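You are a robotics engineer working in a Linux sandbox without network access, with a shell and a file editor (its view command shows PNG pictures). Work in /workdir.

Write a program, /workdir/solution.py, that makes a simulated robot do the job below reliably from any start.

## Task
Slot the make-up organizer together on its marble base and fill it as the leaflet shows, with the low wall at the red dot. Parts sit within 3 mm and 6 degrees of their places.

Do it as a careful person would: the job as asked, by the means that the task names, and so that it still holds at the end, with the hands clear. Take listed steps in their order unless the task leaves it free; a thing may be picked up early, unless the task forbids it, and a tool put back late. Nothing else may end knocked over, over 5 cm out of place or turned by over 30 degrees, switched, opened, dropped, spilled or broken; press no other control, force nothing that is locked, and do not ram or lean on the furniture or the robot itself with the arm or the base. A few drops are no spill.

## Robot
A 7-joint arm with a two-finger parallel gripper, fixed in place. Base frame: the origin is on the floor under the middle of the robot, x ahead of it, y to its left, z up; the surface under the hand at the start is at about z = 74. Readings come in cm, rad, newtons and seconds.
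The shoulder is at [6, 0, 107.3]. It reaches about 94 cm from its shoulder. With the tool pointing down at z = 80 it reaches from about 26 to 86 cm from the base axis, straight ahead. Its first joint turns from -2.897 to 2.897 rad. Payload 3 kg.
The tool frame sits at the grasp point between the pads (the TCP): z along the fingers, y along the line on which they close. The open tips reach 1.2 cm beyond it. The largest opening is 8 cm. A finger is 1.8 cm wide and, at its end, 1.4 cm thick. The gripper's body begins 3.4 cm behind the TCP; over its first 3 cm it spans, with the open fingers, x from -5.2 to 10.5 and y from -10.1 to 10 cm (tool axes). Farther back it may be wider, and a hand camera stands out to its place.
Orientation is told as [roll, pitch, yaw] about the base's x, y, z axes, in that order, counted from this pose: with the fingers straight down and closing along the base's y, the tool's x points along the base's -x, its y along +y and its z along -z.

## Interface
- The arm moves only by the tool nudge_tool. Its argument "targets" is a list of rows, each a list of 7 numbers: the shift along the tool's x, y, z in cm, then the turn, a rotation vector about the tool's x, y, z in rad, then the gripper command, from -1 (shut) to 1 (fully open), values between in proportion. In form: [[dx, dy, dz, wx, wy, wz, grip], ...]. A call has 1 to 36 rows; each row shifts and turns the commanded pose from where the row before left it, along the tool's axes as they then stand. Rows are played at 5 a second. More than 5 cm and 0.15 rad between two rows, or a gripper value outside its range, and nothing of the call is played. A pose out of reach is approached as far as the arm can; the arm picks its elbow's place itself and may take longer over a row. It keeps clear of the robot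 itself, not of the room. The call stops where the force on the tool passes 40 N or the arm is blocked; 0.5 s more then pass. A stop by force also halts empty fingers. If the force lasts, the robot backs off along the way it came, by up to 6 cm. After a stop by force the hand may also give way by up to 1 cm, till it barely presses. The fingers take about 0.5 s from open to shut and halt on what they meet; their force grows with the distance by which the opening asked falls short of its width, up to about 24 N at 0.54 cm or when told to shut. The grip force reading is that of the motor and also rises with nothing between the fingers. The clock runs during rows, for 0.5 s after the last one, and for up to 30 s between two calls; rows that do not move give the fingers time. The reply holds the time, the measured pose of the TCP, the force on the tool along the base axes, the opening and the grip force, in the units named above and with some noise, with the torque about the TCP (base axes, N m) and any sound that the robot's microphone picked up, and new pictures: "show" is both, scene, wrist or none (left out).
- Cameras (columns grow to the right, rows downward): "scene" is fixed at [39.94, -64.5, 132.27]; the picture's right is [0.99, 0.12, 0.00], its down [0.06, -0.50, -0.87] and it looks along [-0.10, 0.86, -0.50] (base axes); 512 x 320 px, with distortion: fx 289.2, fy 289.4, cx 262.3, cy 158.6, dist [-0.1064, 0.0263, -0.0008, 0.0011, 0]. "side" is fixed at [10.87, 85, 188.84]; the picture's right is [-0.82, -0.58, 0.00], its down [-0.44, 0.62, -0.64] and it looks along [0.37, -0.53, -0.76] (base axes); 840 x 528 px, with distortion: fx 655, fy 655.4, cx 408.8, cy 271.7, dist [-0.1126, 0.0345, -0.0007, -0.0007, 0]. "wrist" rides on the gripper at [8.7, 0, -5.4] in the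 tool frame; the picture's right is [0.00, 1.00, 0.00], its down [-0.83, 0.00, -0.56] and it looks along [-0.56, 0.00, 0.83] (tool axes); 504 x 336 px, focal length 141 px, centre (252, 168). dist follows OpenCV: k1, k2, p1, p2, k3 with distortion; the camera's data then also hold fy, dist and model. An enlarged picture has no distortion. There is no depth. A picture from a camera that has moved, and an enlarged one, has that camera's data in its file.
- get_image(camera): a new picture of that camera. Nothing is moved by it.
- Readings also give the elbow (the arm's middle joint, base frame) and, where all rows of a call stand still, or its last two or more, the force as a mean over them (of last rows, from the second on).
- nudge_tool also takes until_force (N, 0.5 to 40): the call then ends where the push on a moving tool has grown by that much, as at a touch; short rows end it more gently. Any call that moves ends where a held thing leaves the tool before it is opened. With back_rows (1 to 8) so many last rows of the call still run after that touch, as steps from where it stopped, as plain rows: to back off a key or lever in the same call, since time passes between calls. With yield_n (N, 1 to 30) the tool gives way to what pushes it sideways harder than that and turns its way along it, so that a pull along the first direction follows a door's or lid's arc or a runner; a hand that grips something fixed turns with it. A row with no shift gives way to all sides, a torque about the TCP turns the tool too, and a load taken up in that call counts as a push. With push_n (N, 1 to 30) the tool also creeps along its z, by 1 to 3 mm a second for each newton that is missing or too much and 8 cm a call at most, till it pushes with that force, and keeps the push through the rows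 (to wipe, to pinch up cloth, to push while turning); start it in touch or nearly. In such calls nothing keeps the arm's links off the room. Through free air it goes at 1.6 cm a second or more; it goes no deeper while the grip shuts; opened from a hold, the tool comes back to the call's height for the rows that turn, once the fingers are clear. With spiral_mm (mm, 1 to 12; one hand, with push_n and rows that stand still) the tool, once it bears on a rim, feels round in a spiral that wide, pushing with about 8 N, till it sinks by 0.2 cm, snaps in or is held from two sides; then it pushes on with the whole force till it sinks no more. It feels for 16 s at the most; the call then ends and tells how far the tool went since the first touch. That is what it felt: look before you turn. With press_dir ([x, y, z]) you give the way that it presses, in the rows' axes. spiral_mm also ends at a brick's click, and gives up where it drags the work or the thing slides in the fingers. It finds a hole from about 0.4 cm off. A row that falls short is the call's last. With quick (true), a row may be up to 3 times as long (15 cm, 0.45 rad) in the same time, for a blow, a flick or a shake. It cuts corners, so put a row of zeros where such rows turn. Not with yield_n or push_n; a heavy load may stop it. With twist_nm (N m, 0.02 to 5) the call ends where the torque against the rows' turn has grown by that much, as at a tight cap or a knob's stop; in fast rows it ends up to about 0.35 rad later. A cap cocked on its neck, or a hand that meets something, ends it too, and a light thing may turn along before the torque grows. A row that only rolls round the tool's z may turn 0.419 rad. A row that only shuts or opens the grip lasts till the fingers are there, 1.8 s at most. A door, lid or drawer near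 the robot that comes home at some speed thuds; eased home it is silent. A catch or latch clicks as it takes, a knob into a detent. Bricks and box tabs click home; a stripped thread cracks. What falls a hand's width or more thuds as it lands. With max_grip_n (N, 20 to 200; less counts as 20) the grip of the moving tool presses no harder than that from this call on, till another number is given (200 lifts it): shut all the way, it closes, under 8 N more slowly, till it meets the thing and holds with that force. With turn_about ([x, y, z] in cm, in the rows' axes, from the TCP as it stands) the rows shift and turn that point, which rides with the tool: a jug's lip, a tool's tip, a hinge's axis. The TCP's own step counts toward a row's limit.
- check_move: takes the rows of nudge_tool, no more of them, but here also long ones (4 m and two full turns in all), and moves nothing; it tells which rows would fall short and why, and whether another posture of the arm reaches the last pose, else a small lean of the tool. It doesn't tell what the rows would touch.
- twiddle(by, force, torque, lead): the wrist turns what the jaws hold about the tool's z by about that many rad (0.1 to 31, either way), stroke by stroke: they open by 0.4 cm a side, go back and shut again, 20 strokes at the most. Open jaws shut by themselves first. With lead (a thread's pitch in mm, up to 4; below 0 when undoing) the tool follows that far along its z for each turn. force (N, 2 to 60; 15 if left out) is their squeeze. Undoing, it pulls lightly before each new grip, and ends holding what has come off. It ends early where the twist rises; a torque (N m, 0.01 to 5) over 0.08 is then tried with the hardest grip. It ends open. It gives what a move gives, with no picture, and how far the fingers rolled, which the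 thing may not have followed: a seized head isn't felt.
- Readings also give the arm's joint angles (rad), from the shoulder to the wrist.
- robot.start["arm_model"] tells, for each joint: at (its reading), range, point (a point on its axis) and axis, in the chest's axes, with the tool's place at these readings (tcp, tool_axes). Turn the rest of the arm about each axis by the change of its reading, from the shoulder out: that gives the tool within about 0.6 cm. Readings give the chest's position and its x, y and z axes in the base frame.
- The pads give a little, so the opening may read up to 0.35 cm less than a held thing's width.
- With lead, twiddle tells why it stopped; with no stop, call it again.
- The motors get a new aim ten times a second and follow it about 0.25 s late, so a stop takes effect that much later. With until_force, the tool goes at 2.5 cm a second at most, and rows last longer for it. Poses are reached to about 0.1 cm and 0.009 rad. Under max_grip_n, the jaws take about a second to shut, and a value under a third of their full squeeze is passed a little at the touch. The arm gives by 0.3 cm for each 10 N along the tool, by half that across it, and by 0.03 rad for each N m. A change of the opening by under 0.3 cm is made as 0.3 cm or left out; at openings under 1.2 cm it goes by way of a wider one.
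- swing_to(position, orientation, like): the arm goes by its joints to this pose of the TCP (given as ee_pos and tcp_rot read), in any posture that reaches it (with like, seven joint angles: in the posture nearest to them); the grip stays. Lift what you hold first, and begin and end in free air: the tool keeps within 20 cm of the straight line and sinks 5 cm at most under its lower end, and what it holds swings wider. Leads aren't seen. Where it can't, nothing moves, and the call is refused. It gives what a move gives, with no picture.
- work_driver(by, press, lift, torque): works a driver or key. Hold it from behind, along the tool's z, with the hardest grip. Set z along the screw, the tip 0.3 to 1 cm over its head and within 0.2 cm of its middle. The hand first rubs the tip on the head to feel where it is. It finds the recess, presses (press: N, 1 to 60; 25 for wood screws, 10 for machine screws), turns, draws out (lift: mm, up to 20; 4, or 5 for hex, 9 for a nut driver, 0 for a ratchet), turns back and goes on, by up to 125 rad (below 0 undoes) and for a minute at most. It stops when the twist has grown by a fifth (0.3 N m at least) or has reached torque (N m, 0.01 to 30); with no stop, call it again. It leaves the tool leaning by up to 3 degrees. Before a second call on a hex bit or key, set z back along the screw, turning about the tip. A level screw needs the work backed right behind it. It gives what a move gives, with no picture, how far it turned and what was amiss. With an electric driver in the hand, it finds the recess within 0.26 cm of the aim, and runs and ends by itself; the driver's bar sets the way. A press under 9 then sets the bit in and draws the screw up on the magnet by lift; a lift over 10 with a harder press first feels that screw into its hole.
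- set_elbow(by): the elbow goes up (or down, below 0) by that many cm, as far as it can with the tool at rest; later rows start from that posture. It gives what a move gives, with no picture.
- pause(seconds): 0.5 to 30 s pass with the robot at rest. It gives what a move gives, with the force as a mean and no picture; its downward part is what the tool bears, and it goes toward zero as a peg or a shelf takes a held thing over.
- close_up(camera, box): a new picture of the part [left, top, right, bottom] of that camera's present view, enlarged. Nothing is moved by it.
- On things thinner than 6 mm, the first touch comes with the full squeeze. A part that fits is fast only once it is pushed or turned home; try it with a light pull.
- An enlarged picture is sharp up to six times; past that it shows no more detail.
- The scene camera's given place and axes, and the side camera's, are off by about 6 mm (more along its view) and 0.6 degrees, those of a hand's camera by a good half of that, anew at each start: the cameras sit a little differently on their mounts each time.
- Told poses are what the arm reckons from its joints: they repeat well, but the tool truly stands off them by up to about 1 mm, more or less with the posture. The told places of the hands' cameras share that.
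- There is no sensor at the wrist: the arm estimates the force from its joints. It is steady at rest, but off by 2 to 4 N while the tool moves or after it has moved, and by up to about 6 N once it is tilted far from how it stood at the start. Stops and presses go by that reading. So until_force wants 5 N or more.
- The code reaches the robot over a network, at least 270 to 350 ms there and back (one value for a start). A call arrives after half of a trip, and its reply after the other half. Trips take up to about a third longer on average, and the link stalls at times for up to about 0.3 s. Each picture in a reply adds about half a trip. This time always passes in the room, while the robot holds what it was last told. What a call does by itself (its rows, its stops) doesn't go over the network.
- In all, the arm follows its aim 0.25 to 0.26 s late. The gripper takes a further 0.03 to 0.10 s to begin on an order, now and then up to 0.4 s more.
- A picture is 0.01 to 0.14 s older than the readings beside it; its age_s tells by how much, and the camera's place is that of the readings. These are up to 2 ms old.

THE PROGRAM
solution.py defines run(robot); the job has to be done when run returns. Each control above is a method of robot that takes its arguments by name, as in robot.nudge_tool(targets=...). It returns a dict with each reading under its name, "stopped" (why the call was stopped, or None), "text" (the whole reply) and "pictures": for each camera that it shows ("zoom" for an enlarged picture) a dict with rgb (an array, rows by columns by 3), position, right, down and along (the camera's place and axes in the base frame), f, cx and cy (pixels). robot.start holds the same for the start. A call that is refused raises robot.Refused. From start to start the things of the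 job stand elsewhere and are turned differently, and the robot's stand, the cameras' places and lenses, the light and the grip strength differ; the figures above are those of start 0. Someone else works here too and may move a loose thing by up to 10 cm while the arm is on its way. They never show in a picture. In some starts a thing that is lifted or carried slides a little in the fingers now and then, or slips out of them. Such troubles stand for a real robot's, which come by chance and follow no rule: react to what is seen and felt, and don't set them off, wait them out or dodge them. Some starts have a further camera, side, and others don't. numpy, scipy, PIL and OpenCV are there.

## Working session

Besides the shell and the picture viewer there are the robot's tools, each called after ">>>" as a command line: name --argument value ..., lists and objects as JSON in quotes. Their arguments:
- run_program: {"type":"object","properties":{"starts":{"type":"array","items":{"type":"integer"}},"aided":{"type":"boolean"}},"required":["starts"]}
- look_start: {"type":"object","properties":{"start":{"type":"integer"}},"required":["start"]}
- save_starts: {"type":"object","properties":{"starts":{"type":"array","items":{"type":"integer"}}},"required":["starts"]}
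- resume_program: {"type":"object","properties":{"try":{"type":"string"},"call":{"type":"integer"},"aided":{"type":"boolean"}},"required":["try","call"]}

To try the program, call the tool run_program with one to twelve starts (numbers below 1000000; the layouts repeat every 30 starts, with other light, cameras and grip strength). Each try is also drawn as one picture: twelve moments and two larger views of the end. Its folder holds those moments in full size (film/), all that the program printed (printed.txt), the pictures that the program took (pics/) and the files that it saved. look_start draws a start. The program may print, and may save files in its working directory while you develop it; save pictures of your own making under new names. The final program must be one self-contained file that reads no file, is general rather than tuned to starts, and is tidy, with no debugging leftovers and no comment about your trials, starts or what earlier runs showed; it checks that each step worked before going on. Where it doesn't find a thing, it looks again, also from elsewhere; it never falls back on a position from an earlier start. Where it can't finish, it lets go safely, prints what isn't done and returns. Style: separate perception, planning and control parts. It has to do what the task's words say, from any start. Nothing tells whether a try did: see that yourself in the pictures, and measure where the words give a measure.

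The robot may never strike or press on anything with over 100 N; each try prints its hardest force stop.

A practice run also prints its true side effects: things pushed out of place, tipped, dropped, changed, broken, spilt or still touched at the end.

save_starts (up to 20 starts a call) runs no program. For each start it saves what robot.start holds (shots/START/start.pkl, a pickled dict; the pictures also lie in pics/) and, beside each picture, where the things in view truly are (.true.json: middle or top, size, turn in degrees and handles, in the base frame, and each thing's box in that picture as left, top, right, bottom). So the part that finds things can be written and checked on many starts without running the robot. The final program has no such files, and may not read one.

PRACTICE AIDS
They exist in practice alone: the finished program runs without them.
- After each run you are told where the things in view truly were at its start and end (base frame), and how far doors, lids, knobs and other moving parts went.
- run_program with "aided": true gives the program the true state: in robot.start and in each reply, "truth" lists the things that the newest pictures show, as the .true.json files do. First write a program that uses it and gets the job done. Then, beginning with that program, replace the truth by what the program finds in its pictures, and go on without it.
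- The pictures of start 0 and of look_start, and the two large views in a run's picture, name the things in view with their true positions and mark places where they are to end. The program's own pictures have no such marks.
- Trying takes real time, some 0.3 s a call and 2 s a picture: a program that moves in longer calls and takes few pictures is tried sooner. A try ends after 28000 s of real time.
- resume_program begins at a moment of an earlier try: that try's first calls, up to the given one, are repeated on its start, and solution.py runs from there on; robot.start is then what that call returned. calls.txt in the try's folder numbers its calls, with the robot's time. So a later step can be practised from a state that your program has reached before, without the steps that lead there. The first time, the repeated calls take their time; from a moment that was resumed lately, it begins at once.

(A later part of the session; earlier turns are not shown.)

>>> run_program --starts '[122,127,129,131,132,133,136,137,139,140,142,143]'

```text
start 122: the program ran to its end; ended at 1416 s after 823 calls; force stops 0; side effects: none; picture: runs/016_start122/film.png
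truly, at the start (base frame, cm): low white wall middle [73.9, 42.0, 77.0], turned -90.0 degrees; medium white wall middle [78.1, 42.0, 77.7], turned -90.0 degrees; tall white wall middle [82.3, 42.0, 78.4], turned -90.0 degrees; sloped pink wall middle [69.7, 42.0, 78.2], turned -90.0 degrees; sloped pink wall middle [65.5, 42.0, 78.2], turned -90.0 degrees; sloped pink wall middle [61.3, 42.0, 78.2], turned -90.0 degrees; sloped pink wall middle [57.1, 42.0, 78.2], turned -90.0 degrees; dark brush holder middle [84.3, -29.3, 77.7], turned 0.0 degrees; dark brush holder middle [81.6, -0.2, 78.5], turned -152.0 degrees; square foundation bottle middle [80.9, 15.2, 80.4], turned -92.0 degrees; pale lipstick holder middle [43.7, 28.3, 76.7], turned -84.0 degrees; pale lipstick holder middle [56.6, -28.2, 76.7], turned -124.0 degrees; pale lipstick holder middle [72.4, -18.7, 77.5], turned 73.0 degrees; square red lipstick middle [56.1, -20.9, 78.5], turned 131.0 degrees; square orange lipstick middle [74.5, -26.1, 77.7], turned 175.0 degrees; square purple lipstick middle [48.9, -7.4, 75.0], turned 107.0 degrees
truly, at the end (base frame, cm): low white wall middle [63.3, 16.0, 77.7], turned -90.0 degrees; medium white wall middle [68.8, 16.0, 78.4], turned -90.0 degrees; tall white wall middle [74.3, 16.0, 79.1], turned -90.0 degrees; sloped pink wall middle [68.8, 24.3, 79.7], turned 0.0 degrees; sloped pink wall middle [68.8, 18.8, 79.7], turned 0.0 degrees; sloped pink wall middle [68.7, 13.2, 79.7], turned 0.0 degrees; sloped pink wall middle [68.7, 7.8, 79.7], turned 0.0 degrees; dark brush holder middle [71.5, 10.5, 80.3], turned 0.0 degrees; dark brush holder middle [71.5, 21.6, 80.3], turned -90.0 degrees; square foundation bottle middle [71.5, 16.1, 82.2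], turned -90.0 degrees; pale lipstick holder middle [66.0, 21.5, 79.3], turned 90.0 degrees; pale lipstick holder middle [66.1, 10.4, 79.3], turned -180.0 degrees; pale lipstick holder middle [66.0, 16.0, 79.3], turned -90.0 degrees; square red lipstick middle [66.1, 21.6, 82.7], turned 180.0 degrees; square orange lipstick middle [66.0, 16.0, 82.7], turned 90.0 degrees; square purple lipstick middle [66.2, 10.4, 82.7], turned 0.0 degrees
825 the pale holder could not be gripped
860 the pale holder slipped out of the fingers
1031 the red lipstick slipped out of the fingers
1197 the purple lipstick slipped out of the fingers
The organizer is assembled and filled.

start 127: the program ran to its end; ended at 1511 s after 896 calls; force stops 0; side effects: none; picture: runs/016_start127/film.png
truly, at the start (base frame, cm): low white wall middle [68.9, 37.0, 77.0], turned -90.0 degrees; medium white wall middle [73.1, 37.0, 77.7], turned -90.0 degrees; tall white wall middle [77.3, 37.0, 78.4], turned -90.0 degrees; sloped pink wall middle [64.7, 37.0, 78.2], turned -90.0 degrees; sloped pink wall middle [60.5, 37.0, 78.2], turned -90.0 degrees; sloped pink wall middle [56.3, 37.0, 78.2], turned -90.0 degrees; sloped pink wall middle [52.1, 37.0, 78.2], turned -90.0 degrees; dark brush holder middle [88.6, -17.3, 77.7], turned -169.0 degrees; dark brush holder middle [88.9, -27.0, 77.7], turned 12.0 degrees; square foundation bottle middle [62.8, -22.3, 80.4], turned 76.0 degrees; pale lipstick holder middle [41.6, -4.1, 76.7], turned -118.0 degrees; pale lipstick holder middle [54.2, -11.3, 77.5], turned -104.0 degrees; pale lipstick holder middle [56.6, -30.2, 77.1], turned 105.0 degrees; square red lipstick middle [62.8, -3.5, 78.5], turned -169.0 degrees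; square orange lipstick middle [34.4, -25.1, 77.7], turned -32.0 degrees; square purple lipstick middle [67.3, -33.0, 77.7], turned -36.0 degrees
truly, at the end (base frame, cm): low white wall middle [58.2, 11.0, 77.7], turned -90.0 degrees; medium white wall middle [63.7, 11.0, 78.4], turned -90.0 degrees; tall white wall middle [69.2, 11.0, 79.1], turned -90.0 degrees; sloped pink wall middle [63.8, 19.2, 79.7], turned 0.0 degrees; sloped pink wall middle [63.7, 13.7, 79.7], turned 1.0 degrees; sloped pink wall middle [63.7, 8.3, 79.7], turned 0.0 degrees; sloped pink wall middle [63.7, 2.8, 79.7], turned 0.0 degrees; dark brush holder middle [66.5, 16.5, 80.3], turned -180.0 degrees; dark brush holder middle [66.5, 5.5, 80.3], turned 0.0 degrees; square foundation bottle middle [66.5, 11.1, 82.2], turned 180.0 degrees; pale lipstick holder middle [61.0, 16.4, 79.3], turned 91.0 degrees; pale lipstick holder middle [61.1, 5.5, 79.3], turned 90.0 degrees; pale lipstick holder middle [61.1, 10.9, 79.3], turned 1.0 degrees; square red lipstick middle [61.0, 16.4, 82.7], turned -89.0 degrees; square orange lipstick middle [61.1, 10.9, 82.7], turned 1.0 degrees; square purple lipstick middle [61.1, 5.4, 82.7], turned -90.0 degrees
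1077 the purple lipstick slipped out of the fingers
1335 the yellow brush has shifted too far in the fingers
1386 a part has been moved
1405 a part has been moved
1425 a part has been moved
1445 a part has been moved
1465 a part has been moved
1486 a part has been moved
1507 a part has been moved
Stopped: a part has been moved.
Not done: yellow brush

start 129: the program ran to its end; ended at 1469 s after 900 calls; force stops 0; side effects: none; picture: runs/016_start129/film.png
truly, at the start (base frame, cm): low white wall middle [73.9, 42.0, 77.0], turned -90.0 degrees; medium white wall middle [78.1, 42.0, 77.7], turned -90.0 degrees; tall white wall middle [82.3, 42.0, 78.4], turned -90.0 degrees; sloped pink wall middle [69.7, 42.0, 78.2], turned -90.0 degrees; sloped pink wall middle [65.5, 42.0, 78.2], turned -90.0 degrees; sloped pink wall middle [61.3, 42.0, 78.2], turned -90.0 degrees; sloped pink wall middle [57.1, 42.0, 78.2], turned -90.0 degrees; dark brush holder middle [73.6, -30.4, 77.7], turned 155.0 degrees; dark brush holder middle [37.3, -0.2, 77.7], turned 107.0 degrees; square foundation bottle middle [45.1, -17.2, 76.4], turned -103.0 degrees; pale lipstick holder middle [91.7, -13.8, 76.7], turned -130.0 degrees; pale lipstick holder middle [54.3, 0.5, 77.5], turned -152.0 degrees; pale lipstick holder middle [75.3, -19.7, 77.5], turned -172.0 degrees; square red lipstick middle [56.8, 14.5, 78.5], turned -85.0 degrees; square orange lipstick middle [51.4, 24.9, 77.7], turned 102.0 degrees; square purple lipstick middle [47.1, 8.9, 77.7], turned 127.0 degrees
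truly, at the end (base frame, cm): low white wall middle [63.2, 16.0, 77.7], turned 90.0 degrees; medium white wall middle [68.7, 16.0, 78.4], turned -90.0 degrees; tall white wall middle [74.2, 16.0, 79.1], turned -90.0 degrees; sloped pink wall middle [68.7, 24.3, 79.7], turned 0.0 degrees; sloped pink wall middle [68.7, 18.7, 79.7], turned -1.0 degrees; sloped pink wall middle [68.7, 13.3, 79.7], turned 0.0 degrees; sloped pink wall middle [68.7, 7.8, 79.7], turned 0.0 degrees; dark brush holder middle [71.6, 10.6, 80.3], turned -180.0 degrees; dark brush holder middle [71.6, 21.4, 80.3], turned -90.0 degrees; square foundation bottle middle [71.5, 16.0, 82.2], turned -179.0 degrees; pale lipstick holder middle [66.0, 16.1, 79.3], turned -90.0 degrees; pale lipstick holder middle [66.0, 21.6, 79.3], turned -1.0 degrees; pale lipstick holder middle [65.9, 10.5, 79.3], turned -179.0 degrees; square red lipstick middle [66.0, 21.7, 82.7], turned -91.0 degrees; square orange lipstick middle [66.1, 16.1, 82.7], turned 90.0 degrees; square purple lipstick middle [65.9, 10.5, 82.7], turned 0.0 degrees
1023 the pale holder could not be gripped
The organizer is assembled and filled.

start 131: the program ran to its end; ended at 1483 s after 931 calls; force stops 0; side effects: none; picture: runs/016_start131/film.png
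truly, at the start (base frame, cm): low white wall middle [68.9, 32.0, 77.0], turned -90.0 degrees; medium white wall middle [73.1, 32.0, 77.7], turned -90.0 degrees; tall white wall middle [77.3, 32.0, 78.4], turned -90.0 degrees; sloped pink wall middle [64.7, 32.0, 78.2], turned -90.0 degrees; sloped pink wall middle [60.5, 32.0, 78.2], turned -90.0 degrees; sloped pink wall middle [56.3, 32.0, 78.2], turned -90.0 degrees; sloped pink wall middle [52.1, 32.0, 78.2], turned -90.0 degrees; dark brush holder middle [76.4, -34.5, 78.3], turned 35.0 degrees; dark brush holder middle [49.9, -4.1, 78.5], turned 70.0 degrees; square foundation bottle middle [73.0, -12.0, 80.4], turned -137.0 degrees; pale lipstick holder middle [50.0, -19.5, 77.5], turned 10.0 degrees; pale lipstick holder middle [37.2, -24.8, 76.7], turned 122.0 degrees; pale lipstick holder middle [66.9, -24.0, 77.5], turned -70.0 degrees; square red lipstick middle [88.1, -25.2, 77.7], turned 146.0 degrees; square orange lipstick middle [60.6, -17.8, 78.5], turned 89.0 degrees; square purple lipstick middle [49.4, 7.8, 78.5], turned 85.0 degrees
truly, at the end (base frame, cm): low white wall middle [58.3, 5.9, 77.7], turned 90.0 degrees; medium white wall middle [63.8, 5.9, 78.4], turned -90.0 degrees; tall white wall middle [69.3, 5.9, 79.1], turned -90.0 degrees; sloped pink wall middle [63.8, 14.1, 79.7], turned 0.0 degrees; sloped pink wall middle [63.8, 8.6, 79.7], turned 0.0 degrees; sloped pink wall middle [63.8, 3.1, 79.7], turned 0.0 degrees; sloped pink wall middle [63.8, -2.3, 79.7], turned 0.0 degrees; dark brush holder middle [66.6, 0.4, 80.3], turned 90.0 degrees; dark brush holder middle [66.5, 11.5, 80.3], turned -89.0 degrees; square foundation bottle middle [66.6, 5.8, 82.2], turned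 0.0 degrees; pale lipstick holder middle [61.1, 0.4, 79.3], turned -180.0 degrees; pale lipstick holder middle [61.0, 11.5, 79.3], turned 0.0 degrees; pale lipstick holder middle [61.1, 5.9, 79.3], turned 90.0 degrees; square red lipstick middle [61.1, 11.5, 82.7], turned -179.0 degrees; square orange lipstick middle [61.1, 5.9, 82.7], turned 180.0 degrees; square purple lipstick middle [61.1, 0.5, 82.7], turned -90.0 degrees
1104 the red lipstick could not be gripped
1139 the red lipstick could not be gripped
1158 the red lipstick isn't as it was
1188 the red lipstick could not be gripped
The organizer is assembled and filled.

start 132: the program ran to its end; ended at 1331 s after 830 calls; force stops 0; side effects: none; picture: runs/016_start132/film.png
truly, at the start (base frame, cm): low white wall middle [68.9, 32.0, 77.0], turned -90.0 degrees; medium white wall middle [73.1, 32.0, 77.7], turned -90.0 degrees; tall white wall middle [77.3, 32.0, 78.4], turned -90.0 degrees; sloped pink wall middle [64.7, 32.0, 78.2], turned -90.0 degrees; sloped pink wall middle [60.5, 32.0, 78.2], turned -90.0 degrees; sloped pink wall middle [56.3, 32.0, 78.2], turned -90.0 degrees; sloped pink wall middle [52.1, 32.0, 78.2], turned -90.0 degrees; dark brush holder middle [47.7, 16.3, 78.2], turned -5.0 degrees; dark brush holder middle [68.5, -14.0, 78.5], turned -112.0 degrees; square foundation bottle middle [66.2, -38.5, 79.6], turned 147.0 degrees; pale lipstick holder middle [68.1, -27.9, 77.5], turned 156.0 degrees; pale lipstick holder middle [48.0, -29.8, 77.3], turned -72.0 degrees; pale lipstick holder middle [85.2, -25.5, 76.7], turned -132.0 degrees; square red lipstick middle [54.5, -17.8, 78.5], turned 134.0 degrees; square orange lipstick middle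 [75.6, 5.4, 78.5], turned 113.0 degrees; square purple lipstick middle [42.4, -27.2, 77.7], turned 127.0 degrees
truly, at the end (base frame, cm): low white wall middle [58.2, 6.1, 77.7], turned -90.0 degrees; medium white wall middle [63.7, 6.0, 78.4], turned -90.0 degrees; tall white wall middle [69.2, 6.0, 79.1], turned -90.0 degrees; sloped pink wall middle [63.7, 14.2, 79.7], turned 0.0 degrees; sloped pink wall middle [63.7, 8.8, 79.7], turned 0.0 degrees; sloped pink wall middle [63.7, 3.3, 79.7], turned 0.0 degrees; sloped pink wall middle [63.7, -2.2, 79.7], turned 0.0 degrees; dark brush holder middle [66.5, 11.4, 80.3], turned 180.0 degrees; dark brush holder middle [66.5, 0.6, 80.3], turned 90.0 degrees; square foundation bottle middle [66.5, 6.1, 82.2], turned 180.0 degrees; pale lipstick holder middle [61.0, 0.5, 79.3], turned 180.0 degrees; pale lipstick holder middle [61.0, 11.6, 79.3], turned 91.0 degrees; pale lipstick holder middle [61.0, 6.0, 79.3], turned -91.0 degrees; square red lipstick middle [61.0, 11.6, 82.7], turned -179.0 degrees; square orange lipstick middle [61.0, 6.0, 82.7], turned 89.0 degrees; square purple lipstick middle [61.0, 0.5, 82.7], turned -91.0 degrees
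526 a part has been moved
The organizer is assembled and filled.

start 133: the program ran to its end; ended at 6627 s after 4435 calls; force stops 0; side effects: none; picture: runs/016_start133/film.png
truly, at the start (base frame, cm): low white wall middle [68.9, 32.0, 77.0], turned -90.0 degrees; medium white wall middle [73.1, 32.0, 77.7], turned -90.0 degrees; tall white wall middle [77.3, 32.0, 78.4], turned -90.0 degrees; sloped pink wall middle [64.7, 32.0, 78.2], turned -90.0 degrees; sloped pink wall middle [60.5, 32.0, 78.2], turned -90.0 degrees; sloped pink wall middle [56.3, 32.0, 78.2], turned -90.0 degrees; sloped pink wall middle [52.1, 32.0, 78.2], turned -90.0 degrees; dark brush holder middle [68.5, -22.1, 78.5], turned 139.0 degrees; dark brush holder middle [88.5, -24.3, 77.7], turned -54.0 degrees; square foundation bottle middle [53.9, -40.4, 76.4], turned -63.0 degrees; pale lipstick holder middle [55.1, -14.5, 77.5], turned 82.0 degrees; pale lipstick holder middle [39.1, -10.2, 76.7], turned 135.0 degrees; pale lipstick holder middle [41.7, -18.1, 76.7], turned 71.0 degrees; square red lipstick middle [52.1, -21.9, 78.5], turned -16.0 degrees; square orange lipstick middle [76.1, -10.0, 78.5], turned -138.0 degrees; square purple lipstick middle [64.0, -38.5, 77.7], turned -61.0 degrees
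truly, at the end (base frame, cm): low white wall middle [58.3, 5.9, 77.7], turned -90.0 degrees; medium white wall middle [63.8, 5.9, 78.4], turned -90.0 degrees; tall white wall middle [74.2, 4.6, 76.1], turned -90.0 degrees; sloped pink wall middle [63.7, 8.6, 79.7], turned 0.0 degrees; sloped pink wall middle [61.7, 33.0, 76.2], turned 92.0 degrees; sloped pink wall middle [63.8, -2.3, 79.7], turned 0.0 degrees; sloped pink wall middle [63.8, 3.2, 79.7], turned 0.0 degrees; dark brush holder middle [68.5, -22.1, 78.5], turned 139.0 degrees; dark brush holder middle [88.5, -24.3, 77.7], turned -54.0 degrees; square foundation bottle middle [53.9, -40.4, 76.4], turned -63.0 degrees; pale lipstick holder middle [55.1, -14.5, 77.5], turned 82.0 degrees; pale lipstick holder middle [39.1, -10.2, 76.7], turned 135.0 degrees; pale lipstick holder middle [41.7, -18.1, 76.7], turned 71.0 degrees; square red lipstick middle [52.1, -21.9, 78.5], turned -15.0 degrees; square orange lipstick middle [76.1, -10.0, 78.5], turned -137.0 degrees; square purple lipstick middle [64.0, -38.5, 77.7], turned -61.0 degrees
558 the pink wall has shifted too far in the fingers
657 the pink wall has shifted too far in the fingers
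1025 the pink wall doesn't go in
1523 the pink wall doesn't go in
2023 the pink wall doesn't go in
2352 the pink wall doesn't go in
2810 the pink wall doesn't go in
3431 the pink wall doesn't go in
3817 the pink wall doesn't go in
4222 the pink wall doesn't go in
4581 the pink wall doesn't go in
4936 the pink wall doesn't go in
5346 the pink wall doesn't go in
5782 the pink wall doesn't go in
6166 the pink wall doesn't go in
6531 there is no way to bring the pink wall to its place
6544 there is no way to bring the pink wall to its place
6558 there is no way to bring the pink wall to its place
6570 there is no way to bring the pink wall to its place
6584 there is no way to bring the pink wall to its place
6597 there is no way to bring the pink wall to its place
6610 there is no way to bring the pink wall to its place
6623 there is no way to bring the pink wall to its place
Stopped: there is no way to bring the pink wall to its place.
Not done: pink wall, dark holder, dark holder, bottle, pale holder, pale holder, pale holder, red lipstick, orange lipstick, purple lipstick, teal brush, yellow brush

start 136: the program ran to its end; ended at 1249 s after 746 calls; force stops 0; side effects: none; picture: runs/016_start136/film.png
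truly, at the start (base frame, cm): low white wall middle [73.9, 32.0, 77.0], turned -90.0 degrees; medium white wall middle [78.1, 32.0, 77.7], turned -90.0 degrees; tall white wall middle [82.3, 32.0, 78.4], turned -90.0 degrees; sloped pink wall middle [69.7, 32.0, 78.2], turned -90.0 degrees; sloped pink wall middle [65.5, 32.0, 78.2], turned -90.0 degrees; sloped pink wall middle [61.3, 32.0, 78.2], turned -90.0 degrees; sloped pink wall middle [57.1, 32.0, 78.2], turned -90.0 degrees; dark brush holder middle [65.2, -9.6, 78.5], turned -60.0 degrees; dark brush holder middle [55.5, -20.3, 78.5], turned -97.0 degrees; square foundation bottle middle [64.1, -20.4, 80.4], turned 2.0 degrees; pale lipstick holder middle [54.8, -4.0, 77.5], turned 165.0 degrees; pale lipstick holder middle [67.1, -39.6, 76.7], turned -32.0 degrees; pale lipstick holder middle [78.5, -38.0, 76.7], turned -22.0 degrees; square red lipstick middle [46.4, -8.6, 77.7], turned 144.0 degrees; square orange lipstick middle [81.0, 2.9, 78.5], turned -55.0 degrees; square purple lipstick middle [85.0, -32.0, 78.5], turned -142.0 degrees
truly, at the end (base frame, cm): low white wall middle [63.2, 6.0, 77.7], turned -90.0 degrees; medium white wall middle [68.7, 5.9, 78.4], turned -90.0 degrees; tall white wall middle [74.2, 5.9, 79.1], turned -90.0 degrees; sloped pink wall middle [68.8, 14.2, 79.7], turned 0.0 degrees; sloped pink wall middle [68.8, 8.7, 79.7], turned 0.0 degrees; sloped pink wall middle [68.7, 3.2, 79.7], turned 0.0 degrees; sloped pink wall middle [68.7, -2.3, 79.7], turned 0.0 degrees; dark brush holder middle [71.5, 0.3, 80.3], turned 90.0 degrees; dark brush holder middle [71.6, 11.4, 80.3], turned -90.0 degrees; square foundation bottle middle [71.5, 6.1, 82.2], turned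 -180.0 degrees; pale lipstick holder middle [66.1, 11.5, 79.3], turned 0.0 degrees; pale lipstick holder middle [66.1, 0.6, 79.3], turned 1.0 degrees; pale lipstick holder middle [65.9, 5.9, 79.3], turned 0.0 degrees; square red lipstick middle [66.1, 11.6, 82.7], turned 180.0 degrees; square orange lipstick middle [66.0, 5.9, 82.7], turned -90.0 degrees; square purple lipstick middle [66.1, 0.6, 82.7], turned -89.0 degrees
The organizer is assembled and filled.

start 137: the program ran to its end; ended at 1456 s after 875 calls; force stops 0; side effects: none; picture: runs/016_start137/film.png
truly, at the start (base frame, cm): low white wall middle [68.9, 47.0, 77.0], turned -90.0 degrees; medium white wall middle [73.1, 47.0, 77.7], turned -90.0 degrees; tall white wall middle [77.3, 47.0, 78.4], turned -90.0 degrees; sloped pink wall middle [64.7, 47.0, 78.2], turned -90.0 degrees; sloped pink wall middle [60.5, 47.0, 78.2], turned -90.0 degrees; sloped pink wall middle [56.3, 47.0, 78.2], turned -90.0 degrees; sloped pink wall middle [52.1, 47.0, 78.2], turned -90.0 degrees; dark brush holder middle [68.7, 3.5, 78.5], turned -90.0 degrees; dark brush holder middle [89.6, -8.3, 77.7], turned 146.0 degrees; square foundation bottle middle [53.8, -23.4, 79.6], turned 22.0 degrees; pale lipstick holder middle [41.7, 13.7, 76.7], turned -137.0 degrees; pale lipstick holder middle [50.9, 13.5, 77.5], turned 163.0 degrees; pale lipstick holder middle [75.9, 2.8, 77.5], turned 28.0 degrees; square red lipstick middle [43.8, 4.4, 77.7], turned 25.0 degrees; square orange lipstick middle [67.8, -11.6, 78.5], turned 94.0 degrees; square purple lipstick middle [65.4, -7.5, 78.5], turned 122.0 degrees
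truly, at the end (base frame, cm): low white wall middle [58.1, 21.0, 77.7], turned -90.0 degrees; medium white wall middle [63.6, 21.0, 78.4], turned -90.0 degrees; tall white wall middle [69.2, 20.9, 79.1], turned -90.0 degrees; sloped pink wall middle [63.7, 29.2, 79.7], turned 0.0 degrees; sloped pink wall middle [63.7, 23.7, 79.7], turned 0.0 degrees; sloped pink wall middle [63.7, 18.2, 79.7], turned 0.0 degrees; sloped pink wall middle [63.6, 12.6, 79.7], turned 0.0 degrees; dark brush holder middle [66.5, 26.5, 80.3], turned 90.0 degrees; dark brush holder middle [66.4, 15.3, 80.3], turned 90.0 degrees; square foundation bottle middle [66.5, 20.9, 82.2], turned 0.0 degrees; pale lipstick holder middle [60.9, 26.5, 79.3], turned 0.0 degrees; pale lipstick holder middle [60.8, 15.4, 79.3], turned 0.0 degrees; pale lipstick holder middle [60.8, 21.0, 79.3], turned -90.0 degrees; square red lipstick middle [60.9, 26.5, 82.7], turned -90.0 degrees; square orange lipstick middle [60.8, 21.0, 82.7], turned -90.0 degrees; square purple lipstick middle [60.8, 15.4, 82.7], turned 90.0 degrees
646 the dark holder could not be gripped
1295 the teal brush isn't as it was
The organizer is assembled and filled.

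start 139: the program ran to its end; ended at 1348 s after 801 calls; force stops 0; side effects: none; picture: runs/016_start139/film.png
truly, at the start (base frame, cm): low white wall middle [68.9, 37.0, 77.0], turned -90.0 degrees; medium white wall middle [73.1, 37.0, 77.7], turned -90.0 degrees; tall white wall middle [77.3, 37.0, 78.4], turned -90.0 degrees; sloped pink wall middle [64.7, 37.0, 78.2], turned -90.0 degrees; sloped pink wall middle [60.5, 37.0, 78.2], turned -90.0 degrees; sloped pink wall middle [56.3, 37.0, 78.2], turned -90.0 degrees; sloped pink wall middle [52.1, 37.0, 78.2], turned -90.0 degrees; dark brush holder middle [49.4, -22.4, 78.5], turned -135.0 degrees; dark brush holder middle [66.2, -31.2, 77.7], turned 53.0 degrees; square foundation bottle middle [56.5, -5.6, 80.4], turned -111.0 degrees; pale lipstick holder middle [60.3, -13.5, 77.5], turned 28.0 degrees; pale lipstick holder middle [50.4, 8.2, 77.5], turned 167.0 degrees; pale lipstick holder middle [82.3, -35.4, 76.7], turned 54.0 degrees; square red lipstick middle [79.8, -25.9, 78.5], turned 80.0 degrees; square orange lipstick middle [44.5, -8.6, 75.0], turned -88.0 degrees; square purple lipstick middle [43.2, -1.3, 75.0], turned -98.0 degrees
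truly, at the end (base frame, cm): low white wall middle [58.2, 11.0, 77.7], turned -90.0 degrees; medium white wall middle [63.7, 11.0, 78.4], turned -90.0 degrees; tall white wall middle [69.2, 11.0, 79.1], turned -90.0 degrees; sloped pink wall middle [63.7, 19.2, 79.7], turned 0.0 degrees; sloped pink wall middle [63.7, 13.8, 79.7], turned 0.0 degrees; sloped pink wall middle [63.7, 8.3, 79.7], turned 0.0 degrees; sloped pink wall middle [63.8, 2.8, 79.7], turned 0.0 degrees; dark brush holder middle [66.5, 16.5, 80.3], turned -90.0 degrees; dark brush holder middle [66.5, 5.5, 80.3], turned -90.0 degrees; square foundation bottle middle [66.4, 11.1, 82.2], turned -180.0 degrees; pale lipstick holder middle [61.1, 5.6, 79.3], turned -90.0 degrees; pale lipstick holder middle [60.8, 16.6, 79.3], turned 0.0 degrees; pale lipstick holder middle [60.9, 11.1, 79.3], turned 90.0 degrees; square red lipstick middle [60.8, 16.5, 82.7], turned -90.0 degrees; square orange lipstick middle [60.9, 11.1, 82.7], turned 90.0 degrees; square purple lipstick middle [61.1, 5.6, 82.7], turned 0.0 degrees
934 the arm found no way
1107 the purple lipstick has shifted too far in the fingers
The organizer is assembled and filled.

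start 140: the program ran to its end; ended at 1418 s after 862 calls; force stops 0; side effects: none; picture: runs/016_start140/film.png
truly, at the start (base frame, cm): low white wall middle [73.9, 32.0, 77.0], turned -90.0 degrees; medium white wall middle [78.1, 32.0, 77.7], turned -90.0 degrees; tall white wall middle [82.3, 32.0, 78.4], turned -90.0 degrees; sloped pink wall middle [69.7, 32.0, 78.2], turned -90.0 degrees; sloped pink wall middle [65.5, 32.0, 78.2], turned -90.0 degrees; sloped pink wall middle [61.3, 32.0, 78.2], turned -90.0 degrees; sloped pink wall middle [57.1, 32.0, 78.2], turned -90.0 degrees; dark brush holder middle [62.3, -12.7, 78.5], turned -13.0 degrees; dark brush holder middle [90.8, -22.3, 77.7], turned 179.0 degrees; square foundation bottle middle [73.7, -24.6, 80.4], turned -113.0 degrees; pale lipstick holder middle [47.7, -4.9, 76.7], turned -9.0 degrees; pale lipstick holder middle [71.5, -11.9, 77.5], turned 33.0 degrees; pale lipstick holder middle [55.7, -30.8, 77.5], turned 69.0 degrees; square red lipstick middle [45.4, -15.0, 77.7], turned 99.0 degrees; square orange lipstick middle [78.7, -37.1, 77.7], turned 109.0 degrees; square purple lipstick middle [81.3, -7.3, 78.5], turned 171.0 degrees
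truly, at the end (base frame, cm): low white wall middle [63.2, 6.1, 77.7], turned -90.0 degrees; medium white wall middle [68.7, 6.1, 78.4], turned -90.0 degrees; tall white wall middle [74.2, 6.1, 79.1], turned -90.0 degrees; sloped pink wall middle [68.7, 14.4, 79.7], turned 0.0 degrees; sloped pink wall middle [68.7, 8.8, 79.7], turned 0.0 degrees; sloped pink wall middle [68.7, 3.4, 79.7], turned 0.0 degrees; sloped pink wall middle [68.7, -2.2, 79.7], turned 0.0 degrees; dark brush holder middle [71.5, 11.5, 80.3], turned 180.0 degrees; dark brush holder middle [71.5, 0.6, 80.3], turned 179.0 degrees; square foundation bottle middle [71.5, 6.1, 82.2], turned 0.0 degrees; pale lipstick holder middle [66.0, 11.5, 79.3], turned 90.0 degrees; pale lipstick holder middle [66.0, 6.0, 79.3], turned 90.0 degrees; pale lipstick holder middle [66.1, 0.6, 79.3], turned -90.0 degrees; square red lipstick middle [66.0, 11.5, 82.7], turned 90.0 degrees; square orange lipstick middle [66.0, 6.1, 82.7], turned 0.0 degrees; square purple lipstick middle [66.1, 0.6, 82.7], turned -180.0 degrees
The organizer is assembled and filled.

start 142: the program ran to its end; ended at 1134 s after 641 calls; force stops 0; side effects: none; picture: runs/016_start142/film.png
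truly, at the start (base frame, cm): low white wall middle [68.9, 37.0, 77.0], turned -90.0 degrees; medium white wall middle [73.1, 37.0, 77.7], turned -90.0 degrees; tall white wall middle [77.3, 37.0, 78.4], turned -90.0 degrees; sloped pink wall middle [64.7, 37.0, 78.2], turned -90.0 degrees; sloped pink wall middle [60.5, 37.0, 78.2], turned -90.0 degrees; sloped pink wall middle [56.3, 37.0, 78.2], turned -90.0 degrees; sloped pink wall middle [52.1, 37.0, 78.2], turned -90.0 degrees; dark brush holder middle [57.7, -34.5, 77.7], turned 67.0 degrees; dark brush holder middle [89.0, -28.1, 77.7], turned 124.0 degrees; square foundation bottle middle [58.2, -16.5, 80.4], turned -166.0 degrees; pale lipstick holder middle [46.3, -9.9, 76.7], turned 180.0 degrees; pale lipstick holder middle [60.6, -6.7, 77.5], turned -32.0 degrees; pale lipstick holder middle [67.3, -32.3, 76.7], turned 162.0 degrees; square red lipstick middle [75.0, -9.0, 78.5], turned 11.0 degrees; square orange lipstick middle [53.7, -22.2, 78.5], turned 86.0 degrees; square purple lipstick middle [49.5, -21.7, 78.5], turned 109.0 degrees
truly, at the end (base frame, cm): low white wall middle [58.2, 11.0, 77.7], turned -90.0 degrees; medium white wall middle [63.8, 11.0, 78.4], turned -90.0 degrees; tall white wall middle [69.3, 11.0, 79.1], turned -90.0 degrees; sloped pink wall middle [63.8, 19.3, 79.7], turned 0.0 degrees; sloped pink wall middle [63.8, 13.8, 79.7], turned 0.0 degrees; sloped pink wall middle [63.7, 8.3, 79.7], turned 0.0 degrees; sloped pink wall middle [63.8, 2.8, 79.7], turned 0.0 degrees; dark brush holder middle [66.5, 16.6, 80.3], turned -90.0 degrees; dark brush holder middle [66.5, 5.5, 80.3], turned -90.0 degrees; square foundation bottle middle [58.2, -16.5, 80.4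], turned -166.0 degrees; pale lipstick holder middle [46.3, -9.9, 76.7], turned 180.0 degrees; pale lipstick holder middle [60.6, -6.7, 77.5], turned -32.0 degrees; pale lipstick holder middle [67.3, -32.3, 76.7], turned 162.0 degrees; square red lipstick middle [42.4, -34.5, 77.7], turned 51.0 degrees; square orange lipstick middle [53.7, -22.2, 78.5], turned 86.0 degrees; square purple lipstick middle [49.5, -21.7, 78.5], turned 109.0 degrees
673 the dark holder could not be gripped
969 a part has been moved
992 a part has been moved
1016 a part has been moved
1038 a part has been moved
1061 a part has been moved
1084 a part has been moved
1106 a part has been moved
1130 a part has been moved
Stopped: a part has been moved.
Not done: bottle, pale holder, pale holder, pale holder, red lipstick, orange lipstick, purple lipstick, teal brush, yellow brush

start 143: the program ran to its end; ended at 1350 s after 805 calls; force stops 0; side effects: none; picture: runs/016_start143/film.png
truly, at the start (base frame, cm): low white wall middle [68.9, 47.0, 77.0], turned -90.0 degrees; medium white wall middle [73.1, 47.0, 77.7], turned -90.0 degrees; tall white wall middle [77.3, 47.0, 78.4], turned -90.0 degrees; sloped pink wall middle [64.7, 47.0, 78.2], turned -90.0 degrees; sloped pink wall middle [60.5, 47.0, 78.2], turned -90.0 degrees; sloped pink wall middle [56.3, 47.0, 78.2], turned -90.0 degrees; sloped pink wall middle [52.1, 47.0, 78.2], turned -90.0 degrees; dark brush holder middle [76.4, 12.8, 78.5], turned -142.0 degrees; dark brush holder middle [47.1, -16.5, 78.2], turned -151.0 degrees; square foundation bottle middle [70.2, -4.3, 80.4], turned -76.0 degrees; pale lipstick holder middle [47.8, 26.9, 77.2], turned 88.0 degrees; pale lipstick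 holder middle [59.9, 3.1, 77.5], turned -108.0 degrees; pale lipstick holder middle [92.7, -6.7, 76.7], turned 105.0 degrees; square red lipstick middle [45.5, 14.7, 77.7], turned -51.0 degrees; square orange lipstick middle [45.2, 4.2, 77.7], turned 84.0 degrees; square purple lipstick middle [59.1, -22.8, 77.7], turned 117.0 degrees
truly, at the end (base frame, cm): low white wall middle [58.2, 21.0, 77.7], turned -90.0 degrees; medium white wall middle [63.7, 21.0, 78.4], turned -90.0 degrees; tall white wall middle [69.2, 21.0, 79.1], turned -90.0 degrees; sloped pink wall middle [63.8, 29.3, 79.7], turned 0.0 degrees; sloped pink wall middle [63.7, 23.8, 79.7], turned 0.0 degrees; sloped pink wall middle [63.7, 18.3, 79.7], turned 0.0 degrees; sloped pink wall middle [63.7, 12.8, 79.7], turned 0.0 degrees; dark brush holder middle [66.6, 15.5, 80.3], turned 0.0 degrees; dark brush holder middle [66.5, 26.5, 80.3], turned 90.0 degrees; square foundation bottle middle [66.4, 21.0, 82.2], turned 90.0 degrees; pale lipstick holder middle [61.0, 26.5, 79.3], turned -90.0 degrees; pale lipstick holder middle [60.9, 15.5, 79.3], turned -1.0 degrees; pale lipstick holder middle [61.1, 21.0, 79.3], turned -90.0 degrees; square red lipstick middle [60.9, 26.5, 82.7], turned 179.0 degrees; square orange lipstick middle [61.1, 21.0, 82.7], turned -180.0 degrees; square purple lipstick middle [60.8, 15.5, 82.7], turned -1.0 degrees
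The organizer is assembled and filled.
```

```bash
cd /workdir; ls dev; wc -l dev/p*.py
```

```text
basic.py
build.py
cal.pkl
cal0.py
cal3.py
col0.py
col1.py
collect.py
colours.pkl
devtools.py
ed.py
edge0.py
grip0.py
lib.py
lint.py
mont.py
mount0.pkl
mount3.pkl
mv.py
o1.txt
o2.txt
p00_head.py
p10_geometry.py
p20_shapes.py
p25_kit.py
p30_vision.py
p35_scene.py
p40_find.py
p45_site.py
p50_arm.py
p60_plan.py
p70_control.py
p75_survey.py
p80_work.py
rect.py
st.py
t1.py
t10.py
t11.py
t12.py
t13.py
t14.py
t15.py
t16.py
t17.py
t18.py
t19.py
t2.py
t20.py
t21.py
t22.py
t23.py
t24.py
t25.py
t26.py
t27.py
t28.py
t29.py
t3.py
t30.py
t31.py
t4.py
t5.py
t6.py
t7.py
t8.py
t9.py
t_arm.py
tri.py
x_step.py
x_walls.py
    10 dev/p00_head.py
    71 dev/p10_geometry.py
   367 dev/p20_shapes.py
   205 dev/p25_kit.py
   187 dev/p30_vision.py
    58 dev/p35_scene.py
   242 dev/p40_find.py
   121 dev/p45_site.py
   100 dev/p50_arm.py
   351 dev/p60_plan.py
   114 dev/p70_control.py
   183 dev/p75_survey.py
   307 dev/p80_work.py
  2316 total
```

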